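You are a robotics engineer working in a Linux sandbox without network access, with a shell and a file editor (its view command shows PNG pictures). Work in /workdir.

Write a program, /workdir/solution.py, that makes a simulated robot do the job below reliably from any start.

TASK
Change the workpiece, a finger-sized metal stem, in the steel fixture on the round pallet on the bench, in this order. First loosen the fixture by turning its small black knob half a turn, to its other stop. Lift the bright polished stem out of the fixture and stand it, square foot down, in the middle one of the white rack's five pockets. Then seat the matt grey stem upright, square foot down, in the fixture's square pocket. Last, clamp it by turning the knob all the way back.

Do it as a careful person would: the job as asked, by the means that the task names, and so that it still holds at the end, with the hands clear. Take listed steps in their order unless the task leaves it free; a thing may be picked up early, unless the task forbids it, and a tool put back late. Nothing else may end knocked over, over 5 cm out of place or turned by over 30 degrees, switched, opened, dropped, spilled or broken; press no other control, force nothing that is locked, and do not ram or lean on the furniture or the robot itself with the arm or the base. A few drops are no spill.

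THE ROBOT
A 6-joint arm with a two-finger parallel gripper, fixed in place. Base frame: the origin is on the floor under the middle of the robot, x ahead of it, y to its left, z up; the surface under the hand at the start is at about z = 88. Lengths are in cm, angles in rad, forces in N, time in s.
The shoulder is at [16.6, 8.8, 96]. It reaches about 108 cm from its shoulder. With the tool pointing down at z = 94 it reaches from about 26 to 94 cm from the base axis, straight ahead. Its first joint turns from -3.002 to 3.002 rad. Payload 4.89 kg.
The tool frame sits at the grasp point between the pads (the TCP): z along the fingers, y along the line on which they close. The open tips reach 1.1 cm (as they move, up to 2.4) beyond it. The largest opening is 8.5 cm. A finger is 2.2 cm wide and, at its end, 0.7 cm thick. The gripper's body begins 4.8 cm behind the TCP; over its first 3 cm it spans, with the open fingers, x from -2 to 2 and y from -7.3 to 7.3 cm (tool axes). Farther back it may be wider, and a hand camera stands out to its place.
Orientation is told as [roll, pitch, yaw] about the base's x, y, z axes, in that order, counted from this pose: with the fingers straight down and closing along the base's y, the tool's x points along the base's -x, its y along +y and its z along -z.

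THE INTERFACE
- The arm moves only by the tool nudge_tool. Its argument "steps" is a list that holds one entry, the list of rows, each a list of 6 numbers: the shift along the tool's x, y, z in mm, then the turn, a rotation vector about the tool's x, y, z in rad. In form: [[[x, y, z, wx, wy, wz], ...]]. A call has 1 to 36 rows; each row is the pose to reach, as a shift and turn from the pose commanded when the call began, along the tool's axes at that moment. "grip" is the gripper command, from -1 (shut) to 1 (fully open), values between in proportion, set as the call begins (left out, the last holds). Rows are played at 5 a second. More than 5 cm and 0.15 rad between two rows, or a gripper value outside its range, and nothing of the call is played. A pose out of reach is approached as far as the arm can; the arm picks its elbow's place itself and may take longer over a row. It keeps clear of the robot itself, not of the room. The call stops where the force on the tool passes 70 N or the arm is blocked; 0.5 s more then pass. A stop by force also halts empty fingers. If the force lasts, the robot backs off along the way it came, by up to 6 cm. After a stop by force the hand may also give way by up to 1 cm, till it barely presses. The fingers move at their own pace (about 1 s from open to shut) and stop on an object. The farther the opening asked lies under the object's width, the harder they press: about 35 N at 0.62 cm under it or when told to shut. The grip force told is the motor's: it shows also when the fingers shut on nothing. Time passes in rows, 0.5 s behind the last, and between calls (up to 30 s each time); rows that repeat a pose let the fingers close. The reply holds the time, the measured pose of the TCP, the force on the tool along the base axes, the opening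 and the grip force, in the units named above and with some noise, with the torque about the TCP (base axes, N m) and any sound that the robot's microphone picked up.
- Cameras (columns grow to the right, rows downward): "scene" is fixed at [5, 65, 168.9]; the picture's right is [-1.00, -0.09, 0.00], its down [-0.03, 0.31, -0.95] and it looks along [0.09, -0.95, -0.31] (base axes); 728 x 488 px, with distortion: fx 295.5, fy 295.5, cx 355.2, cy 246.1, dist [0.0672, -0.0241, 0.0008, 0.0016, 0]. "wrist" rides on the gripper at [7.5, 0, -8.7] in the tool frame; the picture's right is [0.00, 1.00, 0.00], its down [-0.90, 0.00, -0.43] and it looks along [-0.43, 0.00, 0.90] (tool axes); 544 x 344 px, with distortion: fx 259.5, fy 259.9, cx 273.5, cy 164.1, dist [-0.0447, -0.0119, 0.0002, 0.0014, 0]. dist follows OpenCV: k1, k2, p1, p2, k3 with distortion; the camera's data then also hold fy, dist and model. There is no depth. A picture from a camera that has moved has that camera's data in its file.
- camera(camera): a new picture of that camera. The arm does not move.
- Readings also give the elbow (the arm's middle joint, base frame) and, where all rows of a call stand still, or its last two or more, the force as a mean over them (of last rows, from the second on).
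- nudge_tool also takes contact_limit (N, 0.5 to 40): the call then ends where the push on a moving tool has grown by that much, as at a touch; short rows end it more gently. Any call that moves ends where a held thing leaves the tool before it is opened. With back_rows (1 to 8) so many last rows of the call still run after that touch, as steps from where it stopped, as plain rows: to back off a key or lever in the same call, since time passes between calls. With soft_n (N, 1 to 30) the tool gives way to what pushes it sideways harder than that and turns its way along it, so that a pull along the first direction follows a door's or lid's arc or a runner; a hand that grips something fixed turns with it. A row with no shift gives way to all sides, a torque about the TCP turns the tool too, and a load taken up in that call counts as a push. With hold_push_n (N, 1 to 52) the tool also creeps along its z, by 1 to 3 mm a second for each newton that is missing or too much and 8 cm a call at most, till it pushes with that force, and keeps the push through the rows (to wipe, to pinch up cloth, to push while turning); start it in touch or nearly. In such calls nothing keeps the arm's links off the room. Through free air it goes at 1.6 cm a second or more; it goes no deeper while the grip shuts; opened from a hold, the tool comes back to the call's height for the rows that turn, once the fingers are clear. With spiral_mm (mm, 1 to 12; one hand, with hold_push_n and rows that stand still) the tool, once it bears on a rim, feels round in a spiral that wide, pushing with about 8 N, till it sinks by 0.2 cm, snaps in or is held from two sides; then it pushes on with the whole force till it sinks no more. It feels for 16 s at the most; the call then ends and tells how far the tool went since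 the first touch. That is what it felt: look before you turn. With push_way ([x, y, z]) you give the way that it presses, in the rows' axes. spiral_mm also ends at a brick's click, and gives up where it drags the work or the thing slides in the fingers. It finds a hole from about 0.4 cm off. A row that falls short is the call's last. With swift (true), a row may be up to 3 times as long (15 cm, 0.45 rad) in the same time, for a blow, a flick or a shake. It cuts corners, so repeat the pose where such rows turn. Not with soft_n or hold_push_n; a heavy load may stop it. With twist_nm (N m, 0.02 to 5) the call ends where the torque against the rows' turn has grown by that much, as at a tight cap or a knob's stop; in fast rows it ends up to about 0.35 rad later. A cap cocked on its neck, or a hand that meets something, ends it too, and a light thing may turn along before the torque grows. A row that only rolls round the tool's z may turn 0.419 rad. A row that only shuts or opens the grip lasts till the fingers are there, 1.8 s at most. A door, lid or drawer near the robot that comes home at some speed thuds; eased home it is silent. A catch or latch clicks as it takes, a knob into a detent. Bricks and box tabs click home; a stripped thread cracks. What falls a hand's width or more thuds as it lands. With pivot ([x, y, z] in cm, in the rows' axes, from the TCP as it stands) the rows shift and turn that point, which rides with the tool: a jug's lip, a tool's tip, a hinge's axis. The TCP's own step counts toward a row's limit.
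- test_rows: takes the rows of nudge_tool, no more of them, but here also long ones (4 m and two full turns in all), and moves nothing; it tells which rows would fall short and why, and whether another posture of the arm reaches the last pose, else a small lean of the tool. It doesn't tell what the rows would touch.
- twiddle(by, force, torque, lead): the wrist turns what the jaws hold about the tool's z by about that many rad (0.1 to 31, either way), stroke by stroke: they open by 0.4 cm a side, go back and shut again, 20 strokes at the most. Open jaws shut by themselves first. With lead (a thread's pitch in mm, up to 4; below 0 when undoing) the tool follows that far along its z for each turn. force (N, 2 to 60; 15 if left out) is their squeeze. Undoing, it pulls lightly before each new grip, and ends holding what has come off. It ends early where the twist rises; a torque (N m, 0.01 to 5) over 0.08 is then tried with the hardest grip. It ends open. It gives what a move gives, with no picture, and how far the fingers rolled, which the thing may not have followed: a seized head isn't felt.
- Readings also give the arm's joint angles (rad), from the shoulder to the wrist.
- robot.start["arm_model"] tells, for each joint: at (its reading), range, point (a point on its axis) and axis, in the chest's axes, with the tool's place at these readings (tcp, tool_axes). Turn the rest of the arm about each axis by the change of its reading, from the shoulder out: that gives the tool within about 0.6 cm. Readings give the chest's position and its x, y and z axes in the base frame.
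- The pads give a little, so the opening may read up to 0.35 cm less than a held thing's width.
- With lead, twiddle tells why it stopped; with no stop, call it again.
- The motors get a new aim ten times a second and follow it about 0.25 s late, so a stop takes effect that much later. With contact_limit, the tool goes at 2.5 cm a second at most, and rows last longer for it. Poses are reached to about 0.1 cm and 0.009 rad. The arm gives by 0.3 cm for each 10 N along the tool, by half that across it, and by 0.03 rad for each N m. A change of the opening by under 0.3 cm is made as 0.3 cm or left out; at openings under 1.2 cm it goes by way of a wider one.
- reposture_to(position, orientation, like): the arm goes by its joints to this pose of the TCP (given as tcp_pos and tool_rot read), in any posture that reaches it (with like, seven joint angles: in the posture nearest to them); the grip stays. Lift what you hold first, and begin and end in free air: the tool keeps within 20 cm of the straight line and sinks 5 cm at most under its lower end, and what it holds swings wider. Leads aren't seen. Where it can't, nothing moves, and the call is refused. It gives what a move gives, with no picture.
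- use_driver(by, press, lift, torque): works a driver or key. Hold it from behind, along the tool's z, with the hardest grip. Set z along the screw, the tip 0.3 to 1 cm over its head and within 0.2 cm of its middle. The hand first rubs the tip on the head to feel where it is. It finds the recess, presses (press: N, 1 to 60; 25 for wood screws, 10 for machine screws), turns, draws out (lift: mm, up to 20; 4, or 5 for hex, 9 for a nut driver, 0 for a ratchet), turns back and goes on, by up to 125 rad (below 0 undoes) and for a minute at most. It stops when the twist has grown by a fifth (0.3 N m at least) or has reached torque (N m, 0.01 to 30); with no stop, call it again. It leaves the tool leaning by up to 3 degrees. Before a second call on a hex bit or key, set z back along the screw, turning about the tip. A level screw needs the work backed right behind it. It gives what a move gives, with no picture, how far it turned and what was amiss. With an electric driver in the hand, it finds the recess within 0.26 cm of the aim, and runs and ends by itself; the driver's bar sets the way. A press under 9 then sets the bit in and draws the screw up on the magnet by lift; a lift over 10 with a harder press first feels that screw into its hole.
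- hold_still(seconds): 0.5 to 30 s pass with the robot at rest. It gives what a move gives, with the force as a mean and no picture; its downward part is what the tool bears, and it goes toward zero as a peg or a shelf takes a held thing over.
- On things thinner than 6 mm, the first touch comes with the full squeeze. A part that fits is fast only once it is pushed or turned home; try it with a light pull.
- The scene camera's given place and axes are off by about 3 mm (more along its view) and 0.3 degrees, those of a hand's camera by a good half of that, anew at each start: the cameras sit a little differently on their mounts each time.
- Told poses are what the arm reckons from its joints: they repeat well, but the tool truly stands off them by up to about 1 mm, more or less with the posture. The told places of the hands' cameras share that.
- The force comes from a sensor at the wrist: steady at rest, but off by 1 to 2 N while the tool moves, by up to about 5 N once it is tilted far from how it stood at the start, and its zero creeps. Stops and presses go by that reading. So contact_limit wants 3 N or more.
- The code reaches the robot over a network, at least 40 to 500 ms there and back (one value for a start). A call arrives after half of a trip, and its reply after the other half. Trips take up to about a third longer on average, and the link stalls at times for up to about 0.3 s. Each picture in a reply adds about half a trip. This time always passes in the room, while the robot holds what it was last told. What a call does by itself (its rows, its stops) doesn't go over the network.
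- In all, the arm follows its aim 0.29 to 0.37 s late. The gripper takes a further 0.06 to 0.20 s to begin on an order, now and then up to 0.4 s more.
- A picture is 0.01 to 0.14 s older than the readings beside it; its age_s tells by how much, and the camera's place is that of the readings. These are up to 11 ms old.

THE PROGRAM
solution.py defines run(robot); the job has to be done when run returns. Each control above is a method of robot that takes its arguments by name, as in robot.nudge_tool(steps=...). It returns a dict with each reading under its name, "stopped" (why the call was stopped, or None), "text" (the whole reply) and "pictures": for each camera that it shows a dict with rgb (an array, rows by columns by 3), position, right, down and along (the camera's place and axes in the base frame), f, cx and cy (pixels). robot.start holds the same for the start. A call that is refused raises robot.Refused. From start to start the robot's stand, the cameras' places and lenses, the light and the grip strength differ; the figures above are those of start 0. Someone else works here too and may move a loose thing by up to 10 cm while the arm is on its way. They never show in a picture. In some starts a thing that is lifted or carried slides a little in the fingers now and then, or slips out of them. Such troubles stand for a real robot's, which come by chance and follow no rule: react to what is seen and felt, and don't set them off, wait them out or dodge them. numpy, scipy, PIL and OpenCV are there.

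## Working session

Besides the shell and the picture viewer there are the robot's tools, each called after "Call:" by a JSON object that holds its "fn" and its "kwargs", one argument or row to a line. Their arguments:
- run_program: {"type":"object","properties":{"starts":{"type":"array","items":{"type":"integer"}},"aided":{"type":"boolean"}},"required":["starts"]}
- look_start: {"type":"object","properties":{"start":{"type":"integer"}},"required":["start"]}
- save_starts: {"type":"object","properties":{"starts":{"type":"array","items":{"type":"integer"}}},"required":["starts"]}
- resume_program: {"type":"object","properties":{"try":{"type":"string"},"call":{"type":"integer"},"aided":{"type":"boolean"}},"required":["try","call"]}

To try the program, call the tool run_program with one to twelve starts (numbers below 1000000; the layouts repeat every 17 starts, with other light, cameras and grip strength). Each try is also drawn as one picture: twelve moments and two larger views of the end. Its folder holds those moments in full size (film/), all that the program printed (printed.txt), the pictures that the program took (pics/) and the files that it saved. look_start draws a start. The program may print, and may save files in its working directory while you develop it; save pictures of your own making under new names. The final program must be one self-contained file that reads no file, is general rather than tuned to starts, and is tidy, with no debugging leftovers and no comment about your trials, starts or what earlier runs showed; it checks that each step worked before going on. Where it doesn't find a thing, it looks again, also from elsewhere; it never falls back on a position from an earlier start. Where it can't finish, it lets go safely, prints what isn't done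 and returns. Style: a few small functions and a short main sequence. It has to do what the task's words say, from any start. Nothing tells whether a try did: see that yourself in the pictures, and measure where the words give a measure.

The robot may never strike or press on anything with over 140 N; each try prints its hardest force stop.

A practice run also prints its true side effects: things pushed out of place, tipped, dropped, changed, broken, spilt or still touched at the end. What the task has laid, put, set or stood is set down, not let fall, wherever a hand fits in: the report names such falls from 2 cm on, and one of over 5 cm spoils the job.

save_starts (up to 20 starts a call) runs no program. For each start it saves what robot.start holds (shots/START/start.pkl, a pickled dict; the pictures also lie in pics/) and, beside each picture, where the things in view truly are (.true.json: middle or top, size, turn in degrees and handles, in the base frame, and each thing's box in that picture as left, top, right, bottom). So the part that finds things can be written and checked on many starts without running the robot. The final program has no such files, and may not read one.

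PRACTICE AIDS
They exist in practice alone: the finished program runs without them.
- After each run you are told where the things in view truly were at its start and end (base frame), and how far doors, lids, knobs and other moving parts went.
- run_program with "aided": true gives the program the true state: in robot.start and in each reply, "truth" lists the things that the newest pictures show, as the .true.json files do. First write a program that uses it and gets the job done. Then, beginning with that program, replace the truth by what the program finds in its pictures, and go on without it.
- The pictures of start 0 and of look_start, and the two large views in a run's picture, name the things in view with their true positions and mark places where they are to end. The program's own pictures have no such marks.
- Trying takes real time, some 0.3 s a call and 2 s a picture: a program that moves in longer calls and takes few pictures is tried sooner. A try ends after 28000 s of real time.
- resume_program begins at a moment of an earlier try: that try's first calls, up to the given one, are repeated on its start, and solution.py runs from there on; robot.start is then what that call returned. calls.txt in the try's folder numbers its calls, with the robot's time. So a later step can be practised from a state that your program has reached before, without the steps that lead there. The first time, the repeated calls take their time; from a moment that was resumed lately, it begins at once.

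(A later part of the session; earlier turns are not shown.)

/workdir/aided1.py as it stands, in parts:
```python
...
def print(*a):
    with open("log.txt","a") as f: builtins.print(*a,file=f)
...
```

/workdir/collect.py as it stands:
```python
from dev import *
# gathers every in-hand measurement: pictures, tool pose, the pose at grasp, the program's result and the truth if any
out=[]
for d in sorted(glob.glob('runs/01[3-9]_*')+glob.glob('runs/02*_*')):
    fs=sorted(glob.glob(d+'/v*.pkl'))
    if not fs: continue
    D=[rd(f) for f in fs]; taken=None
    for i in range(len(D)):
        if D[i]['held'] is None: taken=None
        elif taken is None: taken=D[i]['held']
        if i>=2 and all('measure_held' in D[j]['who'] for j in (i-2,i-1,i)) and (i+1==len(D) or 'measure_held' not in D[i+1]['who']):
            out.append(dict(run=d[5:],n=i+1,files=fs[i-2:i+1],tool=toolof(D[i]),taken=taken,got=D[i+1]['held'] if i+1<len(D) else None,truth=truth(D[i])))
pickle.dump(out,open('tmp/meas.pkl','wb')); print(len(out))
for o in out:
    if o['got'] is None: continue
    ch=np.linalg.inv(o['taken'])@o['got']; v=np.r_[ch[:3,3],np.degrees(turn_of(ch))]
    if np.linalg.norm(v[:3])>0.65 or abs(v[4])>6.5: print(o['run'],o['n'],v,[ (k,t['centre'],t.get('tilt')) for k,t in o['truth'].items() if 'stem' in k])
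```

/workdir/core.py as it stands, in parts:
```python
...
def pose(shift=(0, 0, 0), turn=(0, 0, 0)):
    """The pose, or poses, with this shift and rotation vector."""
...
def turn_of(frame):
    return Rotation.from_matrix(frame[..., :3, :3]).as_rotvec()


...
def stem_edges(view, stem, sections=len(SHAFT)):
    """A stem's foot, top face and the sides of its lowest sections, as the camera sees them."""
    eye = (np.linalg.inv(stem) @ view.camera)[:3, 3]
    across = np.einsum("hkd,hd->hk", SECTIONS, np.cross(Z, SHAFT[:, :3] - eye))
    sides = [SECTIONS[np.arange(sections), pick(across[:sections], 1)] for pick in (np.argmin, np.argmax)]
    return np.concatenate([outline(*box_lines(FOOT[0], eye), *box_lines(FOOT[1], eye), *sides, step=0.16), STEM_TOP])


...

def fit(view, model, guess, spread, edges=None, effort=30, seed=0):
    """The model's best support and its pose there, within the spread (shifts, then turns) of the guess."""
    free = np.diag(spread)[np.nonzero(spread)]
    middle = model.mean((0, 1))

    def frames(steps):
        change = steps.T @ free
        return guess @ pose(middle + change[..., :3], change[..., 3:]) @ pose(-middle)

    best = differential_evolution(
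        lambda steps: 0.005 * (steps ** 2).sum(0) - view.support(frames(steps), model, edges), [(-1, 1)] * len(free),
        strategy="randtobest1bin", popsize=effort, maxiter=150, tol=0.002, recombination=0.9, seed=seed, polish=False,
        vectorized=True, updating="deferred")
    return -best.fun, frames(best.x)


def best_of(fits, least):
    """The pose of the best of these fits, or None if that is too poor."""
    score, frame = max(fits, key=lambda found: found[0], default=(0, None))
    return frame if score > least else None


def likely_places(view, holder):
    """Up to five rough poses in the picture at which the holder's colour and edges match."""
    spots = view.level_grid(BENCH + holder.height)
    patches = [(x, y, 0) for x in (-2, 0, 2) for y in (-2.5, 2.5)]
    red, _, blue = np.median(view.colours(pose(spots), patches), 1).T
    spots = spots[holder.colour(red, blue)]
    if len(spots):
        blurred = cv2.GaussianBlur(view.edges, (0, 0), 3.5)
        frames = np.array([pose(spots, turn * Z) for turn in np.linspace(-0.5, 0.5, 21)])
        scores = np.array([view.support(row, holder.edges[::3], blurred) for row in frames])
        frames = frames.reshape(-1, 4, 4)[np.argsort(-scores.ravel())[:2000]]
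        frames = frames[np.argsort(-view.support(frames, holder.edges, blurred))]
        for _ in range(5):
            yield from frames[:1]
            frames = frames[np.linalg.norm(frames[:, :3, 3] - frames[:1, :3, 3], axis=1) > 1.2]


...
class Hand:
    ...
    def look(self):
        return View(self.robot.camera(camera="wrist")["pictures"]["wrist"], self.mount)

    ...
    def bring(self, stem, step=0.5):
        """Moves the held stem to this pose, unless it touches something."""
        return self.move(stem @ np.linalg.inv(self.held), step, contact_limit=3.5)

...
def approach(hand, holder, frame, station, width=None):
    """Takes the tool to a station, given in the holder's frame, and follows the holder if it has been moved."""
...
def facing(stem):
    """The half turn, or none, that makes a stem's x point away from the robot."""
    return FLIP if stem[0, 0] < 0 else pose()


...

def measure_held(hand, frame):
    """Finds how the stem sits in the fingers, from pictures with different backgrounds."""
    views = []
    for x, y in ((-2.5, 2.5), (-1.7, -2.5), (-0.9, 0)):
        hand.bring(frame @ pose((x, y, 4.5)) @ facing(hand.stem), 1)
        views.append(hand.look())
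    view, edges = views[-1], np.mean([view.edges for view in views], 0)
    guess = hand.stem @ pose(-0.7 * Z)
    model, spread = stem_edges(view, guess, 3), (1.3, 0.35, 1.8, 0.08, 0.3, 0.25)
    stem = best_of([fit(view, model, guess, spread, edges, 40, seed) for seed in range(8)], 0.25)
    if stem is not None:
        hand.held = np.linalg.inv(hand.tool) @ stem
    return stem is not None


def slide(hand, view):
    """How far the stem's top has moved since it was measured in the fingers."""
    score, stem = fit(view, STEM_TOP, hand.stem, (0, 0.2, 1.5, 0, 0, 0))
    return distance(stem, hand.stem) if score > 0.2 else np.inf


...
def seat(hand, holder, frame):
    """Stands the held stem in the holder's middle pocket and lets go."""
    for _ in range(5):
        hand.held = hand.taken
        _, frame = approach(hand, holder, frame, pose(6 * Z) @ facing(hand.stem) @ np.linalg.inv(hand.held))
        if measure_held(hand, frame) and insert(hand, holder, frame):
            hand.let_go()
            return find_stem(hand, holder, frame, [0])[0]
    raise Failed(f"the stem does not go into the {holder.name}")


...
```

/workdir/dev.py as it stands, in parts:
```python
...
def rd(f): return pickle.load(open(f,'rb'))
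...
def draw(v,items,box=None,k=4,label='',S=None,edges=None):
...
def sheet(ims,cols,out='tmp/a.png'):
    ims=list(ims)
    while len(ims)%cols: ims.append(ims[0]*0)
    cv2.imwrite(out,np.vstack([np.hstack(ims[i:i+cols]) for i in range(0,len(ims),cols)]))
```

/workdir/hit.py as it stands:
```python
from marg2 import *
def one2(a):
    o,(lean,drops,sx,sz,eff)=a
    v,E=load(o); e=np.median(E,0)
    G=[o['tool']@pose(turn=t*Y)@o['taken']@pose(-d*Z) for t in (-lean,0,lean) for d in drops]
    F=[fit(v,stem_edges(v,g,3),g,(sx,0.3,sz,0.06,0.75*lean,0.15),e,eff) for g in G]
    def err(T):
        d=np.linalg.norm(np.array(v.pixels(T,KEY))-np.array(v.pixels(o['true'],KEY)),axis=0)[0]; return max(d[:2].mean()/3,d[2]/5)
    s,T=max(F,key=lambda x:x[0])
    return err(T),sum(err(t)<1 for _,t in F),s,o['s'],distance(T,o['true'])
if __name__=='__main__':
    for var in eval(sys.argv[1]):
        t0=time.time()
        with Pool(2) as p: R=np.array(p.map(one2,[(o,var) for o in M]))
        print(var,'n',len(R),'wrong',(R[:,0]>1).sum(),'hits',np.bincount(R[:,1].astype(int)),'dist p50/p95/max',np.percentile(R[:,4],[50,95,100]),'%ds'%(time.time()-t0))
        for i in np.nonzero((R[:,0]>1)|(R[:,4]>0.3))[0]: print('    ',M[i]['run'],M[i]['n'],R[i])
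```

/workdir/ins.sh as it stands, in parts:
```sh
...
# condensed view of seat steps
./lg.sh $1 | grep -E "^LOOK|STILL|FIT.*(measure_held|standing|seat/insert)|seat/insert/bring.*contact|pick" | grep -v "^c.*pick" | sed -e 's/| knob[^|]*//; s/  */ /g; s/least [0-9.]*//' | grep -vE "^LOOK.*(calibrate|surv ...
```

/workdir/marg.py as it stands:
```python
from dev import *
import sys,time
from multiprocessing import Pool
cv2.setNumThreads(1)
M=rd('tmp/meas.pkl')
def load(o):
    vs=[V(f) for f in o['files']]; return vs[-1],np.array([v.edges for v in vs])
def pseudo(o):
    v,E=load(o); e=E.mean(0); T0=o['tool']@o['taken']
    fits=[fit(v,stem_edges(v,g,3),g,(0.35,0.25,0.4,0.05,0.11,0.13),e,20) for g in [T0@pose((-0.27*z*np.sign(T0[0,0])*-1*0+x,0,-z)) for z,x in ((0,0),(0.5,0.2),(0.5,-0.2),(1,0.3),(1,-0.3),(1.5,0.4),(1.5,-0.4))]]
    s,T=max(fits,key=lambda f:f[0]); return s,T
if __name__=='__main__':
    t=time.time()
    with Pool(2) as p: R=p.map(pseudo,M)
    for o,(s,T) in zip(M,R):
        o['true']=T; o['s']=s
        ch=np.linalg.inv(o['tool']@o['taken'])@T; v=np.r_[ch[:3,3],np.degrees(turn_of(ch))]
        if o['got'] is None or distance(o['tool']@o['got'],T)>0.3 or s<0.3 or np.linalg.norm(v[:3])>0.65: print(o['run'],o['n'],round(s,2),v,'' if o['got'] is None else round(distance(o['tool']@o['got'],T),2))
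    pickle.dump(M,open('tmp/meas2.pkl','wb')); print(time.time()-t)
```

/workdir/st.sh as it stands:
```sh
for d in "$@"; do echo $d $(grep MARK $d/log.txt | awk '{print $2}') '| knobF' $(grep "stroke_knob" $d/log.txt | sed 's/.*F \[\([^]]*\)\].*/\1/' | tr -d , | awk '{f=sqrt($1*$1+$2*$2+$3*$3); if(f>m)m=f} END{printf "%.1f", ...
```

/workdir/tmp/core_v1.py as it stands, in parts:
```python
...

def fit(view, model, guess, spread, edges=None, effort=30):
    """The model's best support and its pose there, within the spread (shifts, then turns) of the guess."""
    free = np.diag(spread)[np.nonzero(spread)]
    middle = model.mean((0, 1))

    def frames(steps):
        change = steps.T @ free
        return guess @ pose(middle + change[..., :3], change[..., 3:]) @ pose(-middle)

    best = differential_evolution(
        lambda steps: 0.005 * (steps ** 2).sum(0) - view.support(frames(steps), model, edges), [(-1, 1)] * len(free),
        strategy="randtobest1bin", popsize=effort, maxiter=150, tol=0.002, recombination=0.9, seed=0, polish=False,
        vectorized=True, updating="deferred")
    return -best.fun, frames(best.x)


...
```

```bash
cd /workdir && python - <<'EOF'
s=open('core.py').read()
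s=s.replace("def fit(view, model, guess, spread, edges=None, effort=30, seed=0):","def fit(view, model, guess, spread, edges=None, effort=30):")
s=s.replace("recombination=0.9, seed=seed, polish=False,","recombination=0.9, seed=0, polish=False,")
a=s.index('def measure_held'); b=s.index('def slide')
s=s[:a]+'''def measure_held(hand, frame, tilt):
    """Finds how far the stem has slid and tilted in the fingers, from pictures with different backgrounds."""
    views = []
    for x, y in ((-2.5, 2.5), (-1.7, -2.5), (-0.9, 0)):
        hand.bring(frame @ pose((x, y, 4.5)) @ facing(hand.stem), 1)
        views.append(hand.look())
    view, edges = views[-1], np.median([view.edges for view in views], 0)
    guesses = [hand.tool @ pose(turn=way * tilt * Y) @ hand.taken @ pose(-drop * Z)
               for way in (-1, 0, 1) for drop in (0, 0.6, 1.2, 1.8)]
    spread = (0.8, 0.3, 0.6, 0.06, 0.75 * tilt, 0.15)
    stem = best_of([fit(view, stem_edges(view, guess, 3), guess, spread, edges) for guess in guesses], 0.25)
    if stem is not None:
        hand.held = np.linalg.inv(hand.tool) @ stem
    return stem is not None


'''+s[b:]
s=s.replace('''    for _ in range(5):
        hand.held = hand.taken
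        _, frame = approach(hand, holder, frame, pose(6 * Z)''','''    for tilt in (0.1, 0.1, 0.2, 0.1, 0.2):
        _, frame = approach(hand, holder, frame, pose(6 * Z)''')
s=s.replace("if measure_held(hand, frame) and insert","if measure_held(hand, frame, tilt) and insert")
open('core.py','w').write(s)
EOF
sed -n '/^def measure_held/,/^def transfer/p' core.py | tail -16; python -c "import core" && cat core.py debug.py > solution.py
```

```text
        if slid > 0.1:
            break
    return False


def seat(hand, holder, frame):
    """Stands the held stem in the holder's middle pocket and lets go."""
    for tilt in (0.1, 0.1, 0.2, 0.1, 0.2):
        _, frame = approach(hand, holder, frame, pose(6 * Z) @ facing(hand.stem) @ np.linalg.inv(hand.held))
        if measure_held(hand, frame, tilt) and insert(hand, holder, frame):
            hand.let_go()
            return find_stem(hand, holder, frame, [0])[0]
    raise Failed(f"the stem does not go into the {holder.name}")


def transfer(hand, source, source_frame, target, target_frame):
```

Call:
{"fn": "run_program", "kwargs": {
  "starts": [25,107,12312,3403,14,28,106,15]
}}

```text
start 25: the program ran to its end; ended at 329 s after 148 calls; force stops 0; side effects: none; picture: runs/022_start25/film.png
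truly, at the start (base frame, cm): fixture knob middle [80.7, 6.6, 102.6], turned to -0.0 degrees (shut 0.0, open 180.0); bright stem middle [89.2, 6.7, 104.9], turned 90.0 degrees; finished rack third pocket top [58.5, 5.0, 88.8], turned -90.0 degrees; matt stem middle [68.4, 4.9, 92.6], turned -90.0 degrees; fixture pocket top [89.0, 6.6, 101.0], turned 90.0 degrees
truly, at the end (base frame, cm): fixture knob middle [80.7, 6.6, 102.6], turned to 0.0 degrees (shut 0.0, open 180.0); bright stem middle [58.6, 5.1, 92.6], turned 90.0 degrees; finished rack third pocket top [58.5, 5.0, 88.8], turned -90.0 degrees; matt stem middle [89.0, 6.5, 104.9], turned -90.0 degrees; fixture pocket top [89.0, 6.6, 101.0], turned 90.0 degrees; finished rack middle [58.5, 5.0, 89.2], turned -90.0 degrees; fixture jaw middle [87.2, 6.6, 101.7], slid to 0.01 (shut 0.0, open 0.5); raw rack middle [68.5, 5.0, 89.2], turned -90.0 degrees; fixture pallet middle [85.0, 7.0, 96.6], turned 90.0 degrees; digital scale middle [65.3, -18.0, 88.9], turned -90.0 degrees; gauge pin middle [62.0, 23.0, 91.8], turned -90.0 degrees; digital scale tare button middle [56.7, -23.5, 89.9], slid to -0.0 (shut 0.0, open 0.2); gauge pin middle [62.0, 27.0, 91.8], turned -90.0 degrees; gauge pin middle [62.0, 31.0, 91.8], turned -90.0 degrees
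truly, parts that move: fixture knob turns from 0 (shut) to 180 (open) degrees: -0 at the start, -0 to 180 on the way, 0 at the end; digital scale tare button slides from 0 (shut) to 2 (open) mm: -0 at the start, -0 to -0 on the way, -0 at the end; fixture jaw slides from 0 (shut) to 5 (open) mm: 0.1 at the start, 0.1 to 5.2 on the way, 0.1 at the end; start button slides from 0 (shut) to 4 (open) mm: -0 at the start, -0 to -0 on the way, -0 at the end; right bench drawer slides from 0 (shut) to 360 (open) mm: 0 at the start, 0 to 0 on the way, 0 at the end; chuck switch turns from 0 (shut) to 90 (open) degrees: 0 at the start, 0 to 0 on the way, 0 at the end
Done: the workpiece is changed.

start 107: the program ran to its end; ended at 329 s after 146 calls; force stops 0; side effects: none; picture: runs/022_start107/film.png
truly, at the start (base frame, cm): fixture knob middle [80.7, 6.6, 102.6], turned to -0.0 degrees (shut 0.0, open 180.0); bright stem middle [89.2, 6.7, 104.9], turned 90.0 degrees; finished rack third pocket top [58.5, 5.0, 88.8], turned -90.0 degrees; matt stem middle [68.4, 4.9, 92.6], turned -90.0 degrees; fixture pocket top [89.0, 6.6, 101.0], turned 90.0 degrees
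truly, at the end (base frame, cm): fixture knob middle [80.7, 6.6, 102.6], turned to -0.0 degrees (shut 0.0, open 180.0); bright stem middle [58.7, 5.2, 92.6], turned 94.0 degrees; finished rack third pocket top [58.5, 5.0, 88.8], turned -90.0 degrees; matt stem middle [89.0, 6.5, 104.9], turned -90.0 degrees; fixture pocket top [89.0, 6.6, 101.0], turned 90.0 degrees; finished rack middle [58.5, 5.0, 89.2], turned -90.0 degrees; fixture jaw middle [87.2, 6.6, 101.7], slid to 0.01 (shut 0.0, open 0.5); raw rack middle [68.5, 5.0, 89.2], turned -90.0 degrees; fixture pallet middle [85.0, 7.0, 96.6], turned 90.0 degrees; gauge pin middle [62.0, 23.0, 91.8], turned -90.0 degrees; digital scale middle [65.3, -18.0, 88.9], turned -90.0 degrees; digital scale tare button middle [56.7, -23.5, 89.9], slid to -0.0 (shut 0.0, open 0.2); gauge pin middle [62.0, 27.0, 91.8], turned -90.0 degrees; gauge pin middle [62.0, 31.0, 91.8], turned -90.0 degrees
truly, parts that move: fixture knob turns from 0 (shut) to 180 (open) degrees: -0 at the start, -0 to 180 on the way, -0 at the end; fixture jaw slides from 0 (shut) to 5 (open) mm: 0.1 at the start, 0.1 to 5.2 on the way, 0.1 at the end; digital scale tare button slides from 0 (shut) to 2 (open) mm: -0 at the start, -0 to -0 on the way, -0 at the end; start button slides from 0 (shut) to 4 (open) mm: -0 at the start, -0 to -0 on the way, -0 at the end; chuck switch turns from 0 (shut) to 90 (open) degrees: 0 at the start, 0 to 0 on the way, 0 at the end
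Done: the workpiece is changed.

start 12312: the program ran to its end; ended at 619 s after 331 calls; force stops 0; side effects: none; picture: runs/022_start12312/film.png
truly, at the start (base frame, cm): fixture knob middle [80.7, 1.6, 102.6], turned to -0.0 degrees (shut 0.0, open 180.0); bright stem middle [89.2, 1.7, 104.9], turned 90.0 degrees; finished rack third pocket top [58.5, 0.0, 88.8], turned -90.0 degrees; matt stem middle [68.4, -0.1, 92.6], turned -90.0 degrees; fixture pocket top [89.0, 1.6, 101.0], turned 90.0 degrees
truly, at the end (base frame, cm): fixture knob middle [80.7, 1.6, 102.6], turned to -0.0 degrees (shut 0.0, open 180.0); bright stem middle [58.6, 0.1, 92.6], turned 86.0 degrees; finished rack third pocket top [58.5, 0.0, 88.8], turned -90.0 degrees; matt stem middle [89.0, 1.5, 104.9], turned -90.0 degrees; fixture pocket top [89.0, 1.6, 101.0], turned 90.0 degrees; finished rack middle [58.5, 0.0, 89.2], turned -90.0 degrees; fixture jaw middle [87.2, 1.6, 101.7], slid to 0.01 (shut 0.0, open 0.5); raw rack middle [68.5, 0.0, 89.2], turned -90.0 degrees; gauge pin middle [62.0, 18.0, 91.8], turned -90.0 degrees; fixture pallet middle [85.0, 2.0, 96.6], turned 90.0 degrees; gauge pin middle [62.0, 22.0, 91.8], turned -90.0 degrees; gauge pin middle [62.0, 26.0, 91.8], turned -90.0 degrees; digital scale middle [65.3, -23.0, 88.9], turned -90.0 degrees; pin holder middle [62.0, 24.0, 89.4], turned -90.0 degrees; gauge pin middle [62.0, 30.0, 91.8], turned -90.0 degrees; digital scale tare button middle [56.7, -28.5, 89.9], slid to -0.0 (shut 0.0, open 0.2)
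truly, parts that move: fixture knob turns from 0 (shut) to 180 (open) degrees: -0 at the start, -0 to 180 on the way, -0 at the end; digital scale tare button slides from 0 (shut) to 2 (open) mm: -0 at the start, -0 to -0 on the way, -0 at the end; fixture jaw slides from 0 (shut) to 5 (open) mm: 0.1 at the start, 0.1 to 5.2 on the way, 0.1 at the end; right bench drawer slides from 0 (shut) to 360 (open) mm: 0 at the start, 0 to 0 on the way, 0 at the end; start button slides from 0 (shut) to 4 (open) mm: -0 at the start, -0 to -0 on the way, -0 at the end; chuck switch turns from 0 (shut) to 90 (open) degrees: 0 at the start, 0 to 0 on the way, 0 at the end
Setback: the stem does not go into the fixture.
Done: the workpiece is changed.

start 3403: the program ran to its end; ended at 358 s after 154 calls; force stops 0; side effects: none; picture: runs/022_start3403/film.png
truly, at the start (base frame, cm): fixture knob middle [80.7, 11.6, 102.6], turned to -0.0 degrees (shut 0.0, open 180.0); bright stem middle [89.2, 11.7, 104.9], turned 90.0 degrees; finished rack third pocket top [58.5, 10.0, 88.8], turned -90.0 degrees; matt stem middle [68.4, 9.9, 92.6], turned -90.0 degrees; fixture pocket top [89.0, 11.6, 101.0], turned 90.0 degrees; digital scale tare button middle [56.7, -18.5, 89.9], slid to -0.0 (shut 0.0, open 0.2); ink pad middle [60.5, -31.0, 88.6], turned -92.0 degrees; job card middle [60.0, -44.5, 88.0], turned -87.0 degrees; start button middle [75.0, -27.4, 94.7], slid to -0.0 (shut 0.0, open 0.4); stop button middle [75.0, -34.5, 94.7], slid to -0.0 (shut 0.0, open 0.4); digital scale middle [65.3, -13.0, 88.9], turned -90.0 degrees
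truly, at the end (base frame, cm): fixture knob middle [80.7, 11.6, 102.6], turned to 0.0 degrees (shut 0.0, open 180.0); bright stem middle [58.5, 10.1, 92.6], turned 92.0 degrees; finished rack third pocket top [58.5, 10.0, 88.8], turned -90.0 degrees; matt stem middle [89.0, 11.5, 104.9], turned -90.0 degrees; fixture pocket top [89.0, 11.6, 101.0], turned 90.0 degrees; finished rack middle [58.5, 10.0, 89.2], turned -90.0 degrees; raw rack middle [68.5, 10.0, 89.2], turned -90.0 degrees; digital scale middle [65.3, -13.0, 88.9], turned -90.0 degrees; digital scale tare button middle [56.7, -18.5, 89.9], slid to -0.0 (shut 0.0, open 0.2); fixture pallet middle [85.0, 12.0, 96.6], turned 90.0 degrees; gauge pin middle [62.0, 28.0, 91.8], turned -90.0 degrees; start button middle [75.0, -27.4, 94.7], slid to -0.0 (shut 0.0, open 0.4); oil pad tin middle [83.0, -16.5, 89.1], turned -90.0 degrees
truly, parts that move: fixture knob turns from 0 (shut) to 180 (open) degrees: -0 at the start, -0 to 180 on the way, 0 at the end; digital scale tare button slides from 0 (shut) to 2 (open) mm: -0 at the start, -0 to -0 on the way, -0 at the end; start button slides from 0 (shut) to 4 (open) mm: -0 at the start, -0 to -0 on the way, -0 at the end; stop button slides from 0 (shut) to 4 (open) mm: -0 at the start, -0 to -0 on the way, -0 at the end; chuck switch turns from 0 (shut) to 90 (open) degrees: 0 at the start, 0 to 0 on the way, 0 at the end; fixture jaw slides from 0 (shut) to 5 (open) mm: 0.1 at the start, 0.1 to 5.2 on the way, 0.1 at the end; right bench drawer slides from 0 (shut) to 360 (open) mm: 0 at the start, 0 to 0 on the way, 0 at the end
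Done: the workpiece is changed.

start 14: the program ran to its end; ended at 368 s after 142 calls; force stops 0; side effects: none; picture: runs/022_start14/film.png
truly, at the start (base frame, cm): fixture knob middle [80.7, 6.6, 102.6], turned to -0.0 degrees (shut 0.0, open 180.0); bright stem middle [89.2, 6.7, 104.9], turned 90.0 degrees; finished rack third pocket top [58.5, 5.0, 88.8], turned -90.0 degrees; matt stem middle [68.4, 4.9, 92.6], turned -90.0 degrees; fixture pocket top [89.0, 6.6, 101.0], turned 90.0 degrees
truly, at the end (base frame, cm): fixture knob middle [80.7, 6.6, 102.6], turned to -0.0 degrees (shut 0.0, open 180.0); bright stem middle [58.6, 5.2, 92.6], turned 91.0 degrees; finished rack third pocket top [58.5, 5.0, 88.8], turned -90.0 degrees; matt stem middle [89.0, 6.5, 104.9], turned -90.0 degrees; fixture pocket top [89.0, 6.6, 101.0], turned 90.0 degrees; finished rack middle [58.5, 5.0, 89.2], turned -90.0 degrees; fixture jaw middle [87.2, 6.6, 101.7], slid to 0.01 (shut 0.0, open 0.5); raw rack middle [68.5, 5.0, 89.2], turned -90.0 degrees; fixture pallet middle [85.0, 7.0, 96.6], turned 90.0 degrees; digital scale middle [65.3, -18.0, 88.9], turned -90.0 degrees; gauge pin middle [62.0, 23.0, 91.8], turned -90.0 degrees; digital scale tare button middle [56.7, -23.5, 89.9], slid to -0.0 (shut 0.0, open 0.2); gauge pin middle [62.0, 27.0, 91.8], turned -90.0 degrees; gauge pin middle [62.0, 31.0, 91.8], turned -90.0 degrees
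truly, parts that move: fixture knob turns from 0 (shut) to 180 (open) degrees: -0 at the start, -0 to 180 on the way, -0 at the end; digital scale tare button slides from 0 (shut) to 2 (open) mm: -0 at the start, -0 to -0 on the way, -0 at the end; fixture jaw slides from 0 (shut) to 5 (open) mm: 0.1 at the start, 0.1 to 5.2 on the way, 0.1 at the end; start button slides from 0 (shut) to 4 (open) mm: -0 at the start, -0 to -0 on the way, -0 at the end; right bench drawer slides from 0 (shut) to 360 (open) mm: 0 at the start, 0 to 0 on the way, 0 at the end; chuck switch turns from 0 (shut) to 90 (open) degrees: 0 at the start, 0 to 0 on the way, 0 at the end
Done: the workpiece is changed.

start 28: the program ran to its end; ended at 322 s after 140 calls; force stops 0; side effects: none; picture: runs/022_start28/film.png
truly, at the start (base frame, cm): fixture knob middle [80.7, 6.6, 102.6], turned to -0.0 degrees (shut 0.0, open 180.0); bright stem middle [89.2, 6.7, 104.9], turned 90.0 degrees; finished rack third pocket top [58.5, 5.0, 88.8], turned -90.0 degrees; matt stem middle [68.4, 4.9, 92.6], turned -90.0 degrees; fixture pocket top [89.0, 6.6, 101.0], turned 90.0 degrees
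truly, at the end (base frame, cm): fixture knob middle [80.7, 6.6, 102.6], turned to 0.0 degrees (shut 0.0, open 180.0); bright stem middle [58.6, 5.1, 92.6], turned 89.0 degrees; finished rack third pocket top [58.5, 5.0, 88.8], turned -90.0 degrees; matt stem middle [89.0, 6.5, 104.9], turned -90.0 degrees; fixture pocket top [89.0, 6.6, 101.0], turned 90.0 degrees; finished rack middle [58.5, 5.0, 89.2], turned -90.0 degrees; fixture jaw middle [87.2, 6.6, 101.7], slid to 0.01 (shut 0.0, open 0.5); raw rack middle [68.5, 5.0, 89.2], turned -90.0 degrees; fixture pallet middle [85.0, 7.0, 96.6], turned 90.0 degrees; digital scale middle [65.3, -18.0, 88.9], turned -90.0 degrees; gauge pin middle [62.0, 23.0, 91.8], turned -90.0 degrees; digital scale tare button middle [56.7, -23.5, 89.9], slid to -0.0 (shut 0.0, open 0.2); gauge pin middle [62.0, 27.0, 91.8], turned -90.0 degrees; gauge pin middle [62.0, 31.0, 91.8], turned -90.0 degrees
truly, parts that move: fixture knob turns from 0 (shut) to 180 (open) degrees: -0 at the start, -0 to 180 on the way, 0 at the end; digital scale tare button slides from 0 (shut) to 2 (open) mm: -0 at the start, -0 to -0 on the way, -0 at the end; fixture jaw slides from 0 (shut) to 5 (open) mm: 0.1 at the start, 0.1 to 5.2 on the way, 0.1 at the end; start button slides from 0 (shut) to 4 (open) mm: -0 at the start, -0 to -0 on the way, -0 at the end; right bench drawer slides from 0 (shut) to 360 (open) mm: 0 at the start, 0 to 0 on the way, 0 at the end; chuck switch turns from 0 (shut) to 90 (open) degrees: 0 at the start, 0 to 0 on the way, 0 at the end
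Done: the workpiece is changed.

start 106: the program ran to its end; ended at 318 s after 151 calls; force stops 0; side effects: none; picture: runs/022_start106/film.png
truly, at the start (base frame, cm): fixture knob middle [80.7, 1.6, 102.6], turned to -0.0 degrees (shut 0.0, open 180.0); bright stem middle [89.2, 1.7, 104.9], turned 90.0 degrees; finished rack third pocket top [58.5, 0.0, 88.8], turned -90.0 degrees; matt stem middle [68.4, -0.1, 92.6], turned -90.0 degrees; fixture pocket top [89.0, 1.6, 101.0], turned 90.0 degrees; gauge pin middle [62.0, 18.0, 91.8], turned -90.0 degrees; finished rack middle [58.5, 0.0, 89.2], turned -90.0 degrees; gauge pin middle [62.0, 22.0, 91.8], turned -90.0 degrees; gauge pin middle [62.0, 26.0, 91.8], turned -90.0 degrees; pin holder middle [62.0, 24.0, 89.4], turned -90.0 degrees; raw rack middle [68.5, 0.0, 89.2], turned -90.0 degrees; gauge pin middle [62.0, 30.0, 91.8], turned -90.0 degrees
truly, at the end (base frame, cm): fixture knob middle [80.7, 1.6, 102.6], turned to 0.0 degrees (shut 0.0, open 180.0); bright stem middle [58.6, 0.1, 92.6], turned 91.0 degrees; finished rack third pocket top [58.5, 0.0, 88.8], turned -90.0 degrees; matt stem middle [89.0, 1.5, 104.9], turned -90.0 degrees; fixture pocket top [89.0, 1.6, 101.0], turned 90.0 degrees; finished rack middle [58.5, 0.0, 89.2], turned -90.0 degrees; raw rack middle [68.5, 0.0, 89.2], turned -90.0 degrees; gauge pin middle [62.0, 18.0, 91.8], turned -90.0 degrees; fixture pallet middle [85.0, 2.0, 96.6], turned 90.0 degrees; gauge pin middle [62.0, 22.0, 91.8], turned -90.0 degrees; gauge pin middle [62.0, 26.0, 91.8], turned -90.0 degrees; digital scale middle [65.3, -23.0, 88.9], turned -90.0 degrees; pin holder middle [62.0, 24.0, 89.4], turned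 -90.0 degrees; gauge pin middle [62.0, 30.0, 91.8], turned -90.0 degrees; digital scale tare button middle [56.7, -28.5, 89.9], slid to -0.0 (shut 0.0, open 0.2)
truly, parts that move: fixture knob turns from 0 (shut) to 180 (open) degrees: -0 at the start, -0 to 180 on the way, 0 at the end; digital scale tare button slides from 0 (shut) to 2 (open) mm: -0 at the start, -0 to -0 on the way, -0 at the end; fixture jaw slides from 0 (shut) to 5 (open) mm: 0.1 at the start, 0.1 to 5.2 on the way, 0.1 at the end; right bench drawer slides from 0 (shut) to 360 (open) mm: 0 at the start, 0 to 0 on the way, 0 at the end; chuck switch turns from 0 (shut) to 90 (open) degrees: 0 at the start, 0 to 0 on the way, 0 at the end
Done: the workpiece is changed.

start 15: the program ran to its end; ended at 347 s after 142 calls; force stops 0; side effects: none; picture: runs/022_start15/film.png
truly, at the start (base frame, cm): fixture knob middle [80.7, 6.6, 102.6], turned to -0.0 degrees (shut 0.0, open 180.0); bright stem middle [89.2, 6.7, 104.9], turned 90.0 degrees; finished rack third pocket top [58.5, 5.0, 88.8], turned -90.0 degrees; matt stem middle [68.4, 4.9, 92.6], turned -90.0 degrees; fixture pocket top [89.0, 6.6, 101.0], turned 90.0 degrees
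truly, at the end (base frame, cm): fixture knob middle [80.7, 6.6, 102.6], turned to -0.0 degrees (shut 0.0, open 180.0); bright stem middle [58.6, 5.1, 92.6], turned 90.0 degrees; finished rack third pocket top [58.5, 5.0, 88.8], turned -90.0 degrees; matt stem middle [89.0, 6.5, 104.9], turned -90.0 degrees; fixture pocket top [89.0, 6.6, 101.0], turned 90.0 degrees; finished rack middle [58.5, 5.0, 89.2], turned -90.0 degrees; raw rack middle [68.5, 5.0, 89.2], turned -90.0 degrees; fixture pallet middle [85.0, 7.0, 96.6], turned 90.0 degrees; gauge pin middle [62.0, 23.0, 91.8], turned -90.0 degrees; digital scale middle [65.3, -18.0, 88.9], turned -90.0 degrees; digital scale tare button middle [56.7, -23.5, 89.9], slid to -0.0 (shut 0.0, open 0.2); gauge pin middle [62.0, 27.0, 91.8], turned -90.0 degrees; gauge pin middle [62.0, 31.0, 91.8], turned -90.0 degrees
truly, parts that move: fixture knob turns from 0 (shut) to 180 (open) degrees: -0 at the start, -0 to 180 on the way, -0 at the end; digital scale tare button slides from 0 (shut) to 2 (open) mm: -0 at the start, -0 to -0 on the way, -0 at the end; fixture jaw slides from 0 (shut) to 5 (open) mm: 0.1 at the start, 0.1 to 5.2 on the way, 0.1 at the end; start button slides from 0 (shut) to 4 (open) mm: -0 at the start, -0 to -0 on the way, -0 at the end; chuck switch turns from 0 (shut) to 90 (open) degrees: 0 at the start, 0 to 0 on the way, 0 at the end; right bench drawer slides from 0 (shut) to 360 (open) mm: 0 at the start, 0 to 0 on the way, 0 at the end
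Done: the workpiece is changed.
```

```bash
cd /workdir && bash st.sh runs/022_* | sed 's/.*start//; s/ .*| stand/ stand/'; grep -E "FIT.*(measure_held|standing)|STILL" runs/022_start12312/log.txt | sed 's/  FIT transfer.//; s/least [0-9.]*//; s/STILL//; s/foot//' | tr -s ' ' | awk 'NR>5' | cut -c1-110 | head -44
```

```text
106 stand 0.31 0.35 0.41 0.35 0.37 | held 0.44 0.4 0.33 | descents 5
107 stand 0.36 0.36 0.48 0.42 0.4 | held 0.38 0.36 | descents 6
12312 stand 0.29 0.38 0.42 0.39 0.4 0.38 0.37 | held 0.44 0.25 0.29 0.36 0.28 0.35 0.29 0.29 0.36 0.36 | descents 40
14 stand 0.33 0.36 0.45 0.38 0.35 | held 0.47 0.31 | descents 4
15 stand 0.34 0.36 0.42 0.42 0.38 | held 0.42 0.3 | descents 4
25 stand 0.3 0.38 0.41 0.38 0.39 | held 0.47 0.41 | descents 6
28 stand 0.3 0.38 0.47 0.4 0.37 | held 0.44 0.38 | descents 4
3403 stand 0.3 0.39 0.44 0.38 0.4 | held 0.47 0.47 0.38 | descents 5
pick/find_stem/standing_stem [0.42 0.21] [68.44 0.03 88.83 0. 0. -3.09] flip0
seat/measure_held [0.25 0.23 0.19] [ 88.83 1.82 107.07 0.43 -8.82 -0.74] flip0
 False 0.13 [ 89.07 1.69 103.2 0.38 -0.11 -0.12]
seat/measure_held [0.29 0.28 0.21] [ 88.33 1.69 106.66 0.9 0.36 2.23] flip0
 True 0.03 [ 89.04 1.63 103.14 -0.46 -0.04 0.08]
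 True 0.05 [ 88.98 1.67 102.76 0.05 0.18 0.14]
 True 0.03 [ 89.1 1.69 103.16 0.27 -0.34 -0.47]
 True 0.04 [ 89.02 1.66 102.77 0.05 0.18 0.25]
 True 0.03 [ 89.04 1.61 103.26 0.05 0.18 0.25]
 True 0.03 [ 89.12 1.49 102.78 -0.47 -0.44 -0.2 ]
 True 0.06 [ 89.15 1.76 103.21 0.05 -0.22 -0.26]
 True 0.03 [ 89.04 1.72 102.8 -0.06 0.07 0.24]
 True 0.06 [ 89.16 1.67 103.24 -0.06 0.18 0.18]
 True 0.07 [ 89.19 1.66 102.78 -0.12 -0.16 -0.17]
 True 0.01 [ 88.95 1.63 103.25 -0.12 -0.1 -0.28]
 True 0.09 [ 88.9 1.7 102.78 0.33 0.06 0.28]
seat/measure_held [0.36 0.36 0.32] [ 89.4 1.58 106.29 -0.07 -4.1 0.7 ] flip0
 True 0.02 [ 89.05 1.63 103.18 -0.14 0.03 -0.11]
 True 0.02 [ 89.1 1.62 102.39 -0.2 -0.09 -0.11]
 False 0.14 [ 89.11 1.69 103.19 -0.2 -0.09 -0.11]
seat/measure_held [0.28 0.27 0.22] [ 86.8 1.7 107.38 0.24 4.32 -2.47] flip0
 True 0.03 [ 89.13 1.66 103.1 -0.27 -0.15 -0.22]
 False 0.12 [ 89.09 1.72 102.81 0.24 -0.03 0.24]
seat/measure_held [0.35 0.35 0.31] [ 89.43 1.62 106.15 0.05 -4.22 1.95] flip0
 True 0.02 [ 89.08 1.61 103.18 -0.46 0.15 -0.25]
 True 0.03 [ 89.08 1.7 102.36 0.04 -0.21 0.17]
 False 0.15 [ 89.11 1.65 103.18 -0.12 0.32 0.16]
seat/measure_held [0.29 0.27 0.23] [66.24 0.08 95.58 0.31 4.07 -1.53] flip0
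 True 0.04 [68.52 0.06 91.36 0.12 0.41 -0.04]
 True 0.01 [68.46 -0. 90.98 -0.17 -0.34 -0.07]
 True 0.06 [68.59 0.04 91.42 -0.17 -0.28 -0.07]
 True 0.07 [68.53 0.06 90.98 0.12 0.29 -0.04]
 True 0.04 [68.59 -0.01 91.36 -0.17 -0.34 -0.07]
 True 0.04 [68.53 -0. 90.97 0.12 0.41 -0.04]
 True 0.03 [68.52 0.16 91.39 0.29 -0.11 0.49]
 True 0.03 [68.53 0.13 90.97 -0.23 -0.28 -0.08]
 True 0.04 [68.66 0.05 91.43 -0.23 -0.22 -0.08]
 True 0.04 [68.69 0.05 90.99 0.34 -0.11 -0.02]
 True 0.03 [68.48 0.05 91.39 -0.23 -0.22 -0.08]
 True 0.08 [68.35 0.05 90.94 0.29 0.01 -0.02]
seat/measure_held [0.29 0.27 0.23] [67.55 0.09 94.87 -1.08 0.33 -1. ] flip0
 False 0.12 [68.55 -0.01 91.32 -0.06 -0.02 0.03]
seat/measure_held [0.36 0.36 0.29] [68.91 0. 94.4 0.45 -4.44 0.53] flip0
 True 0.06 [68.57 0.1 91.37 0.22 0.03 0.62]
```

```bash
cd /workdir && sed -i "s/runs\/01\[3-9\]_\*')+glob.glob('runs\/02\*_\*')/runs\/01[3-9]_*')+glob.glob('runs\/0[2-9]*_*')/" collect.py && python collect.py | head -1 && cat > ov3.py <<'EOF'
from marg import *
M=[o for o in rd('tmp/meas.pkl') if o['run']==sys.argv[1]]; ims=[]
for i in eval(sys.argv[2]):
    o=M[i]; v,E=load(o); box=(225,95,325,300); S=(240,490); e=np.median(E,0)
    T=o['tool']@o['got']; ch=o['got']@np.linalg.inv(o['taken']); print(i,o['n'],ch[:3,3],np.degrees(turn_of(ch)))
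    ims.append(draw(v,[(T,stem_edges(v,T,3))],box=box,S=S,label=str(o['n']),edges=e))
    m=np.linalg.norm(e,axis=2)[2*box[1]:2*box[3],2*box[0]:2*box[2]]
    ims.append(cv2.cvtColor(cv2.resize((m*300).clip(0,255).astype('uint8'),S),cv2.COLOR_GRAY2BGR))
sheet(ims,6)
EOF
python ov3.py 022_start12312 "[1,2,3,6,8,9]"
```

```text
181
1 22 [ 0.14  0.08 -0.3 ] [-0.11 -8.88  1.16]
2 27 [ 0.01  0.02 -0.21] [-1.27 -8.74 -1.06]
3 43 [-0.73  0.05  0.27] [ -1.22 -12.86  -1.74]
6 63 [ 0.07 -0.03 -0.27] [-1.26 -8.48 -0.61]
8 84 [-0.74  0.06  0.32] [ -0.61 -12.51  -0.24]
9 92 [-0.03  0.05  0.1 ] [-1.67 -0.37 -3.27]
```

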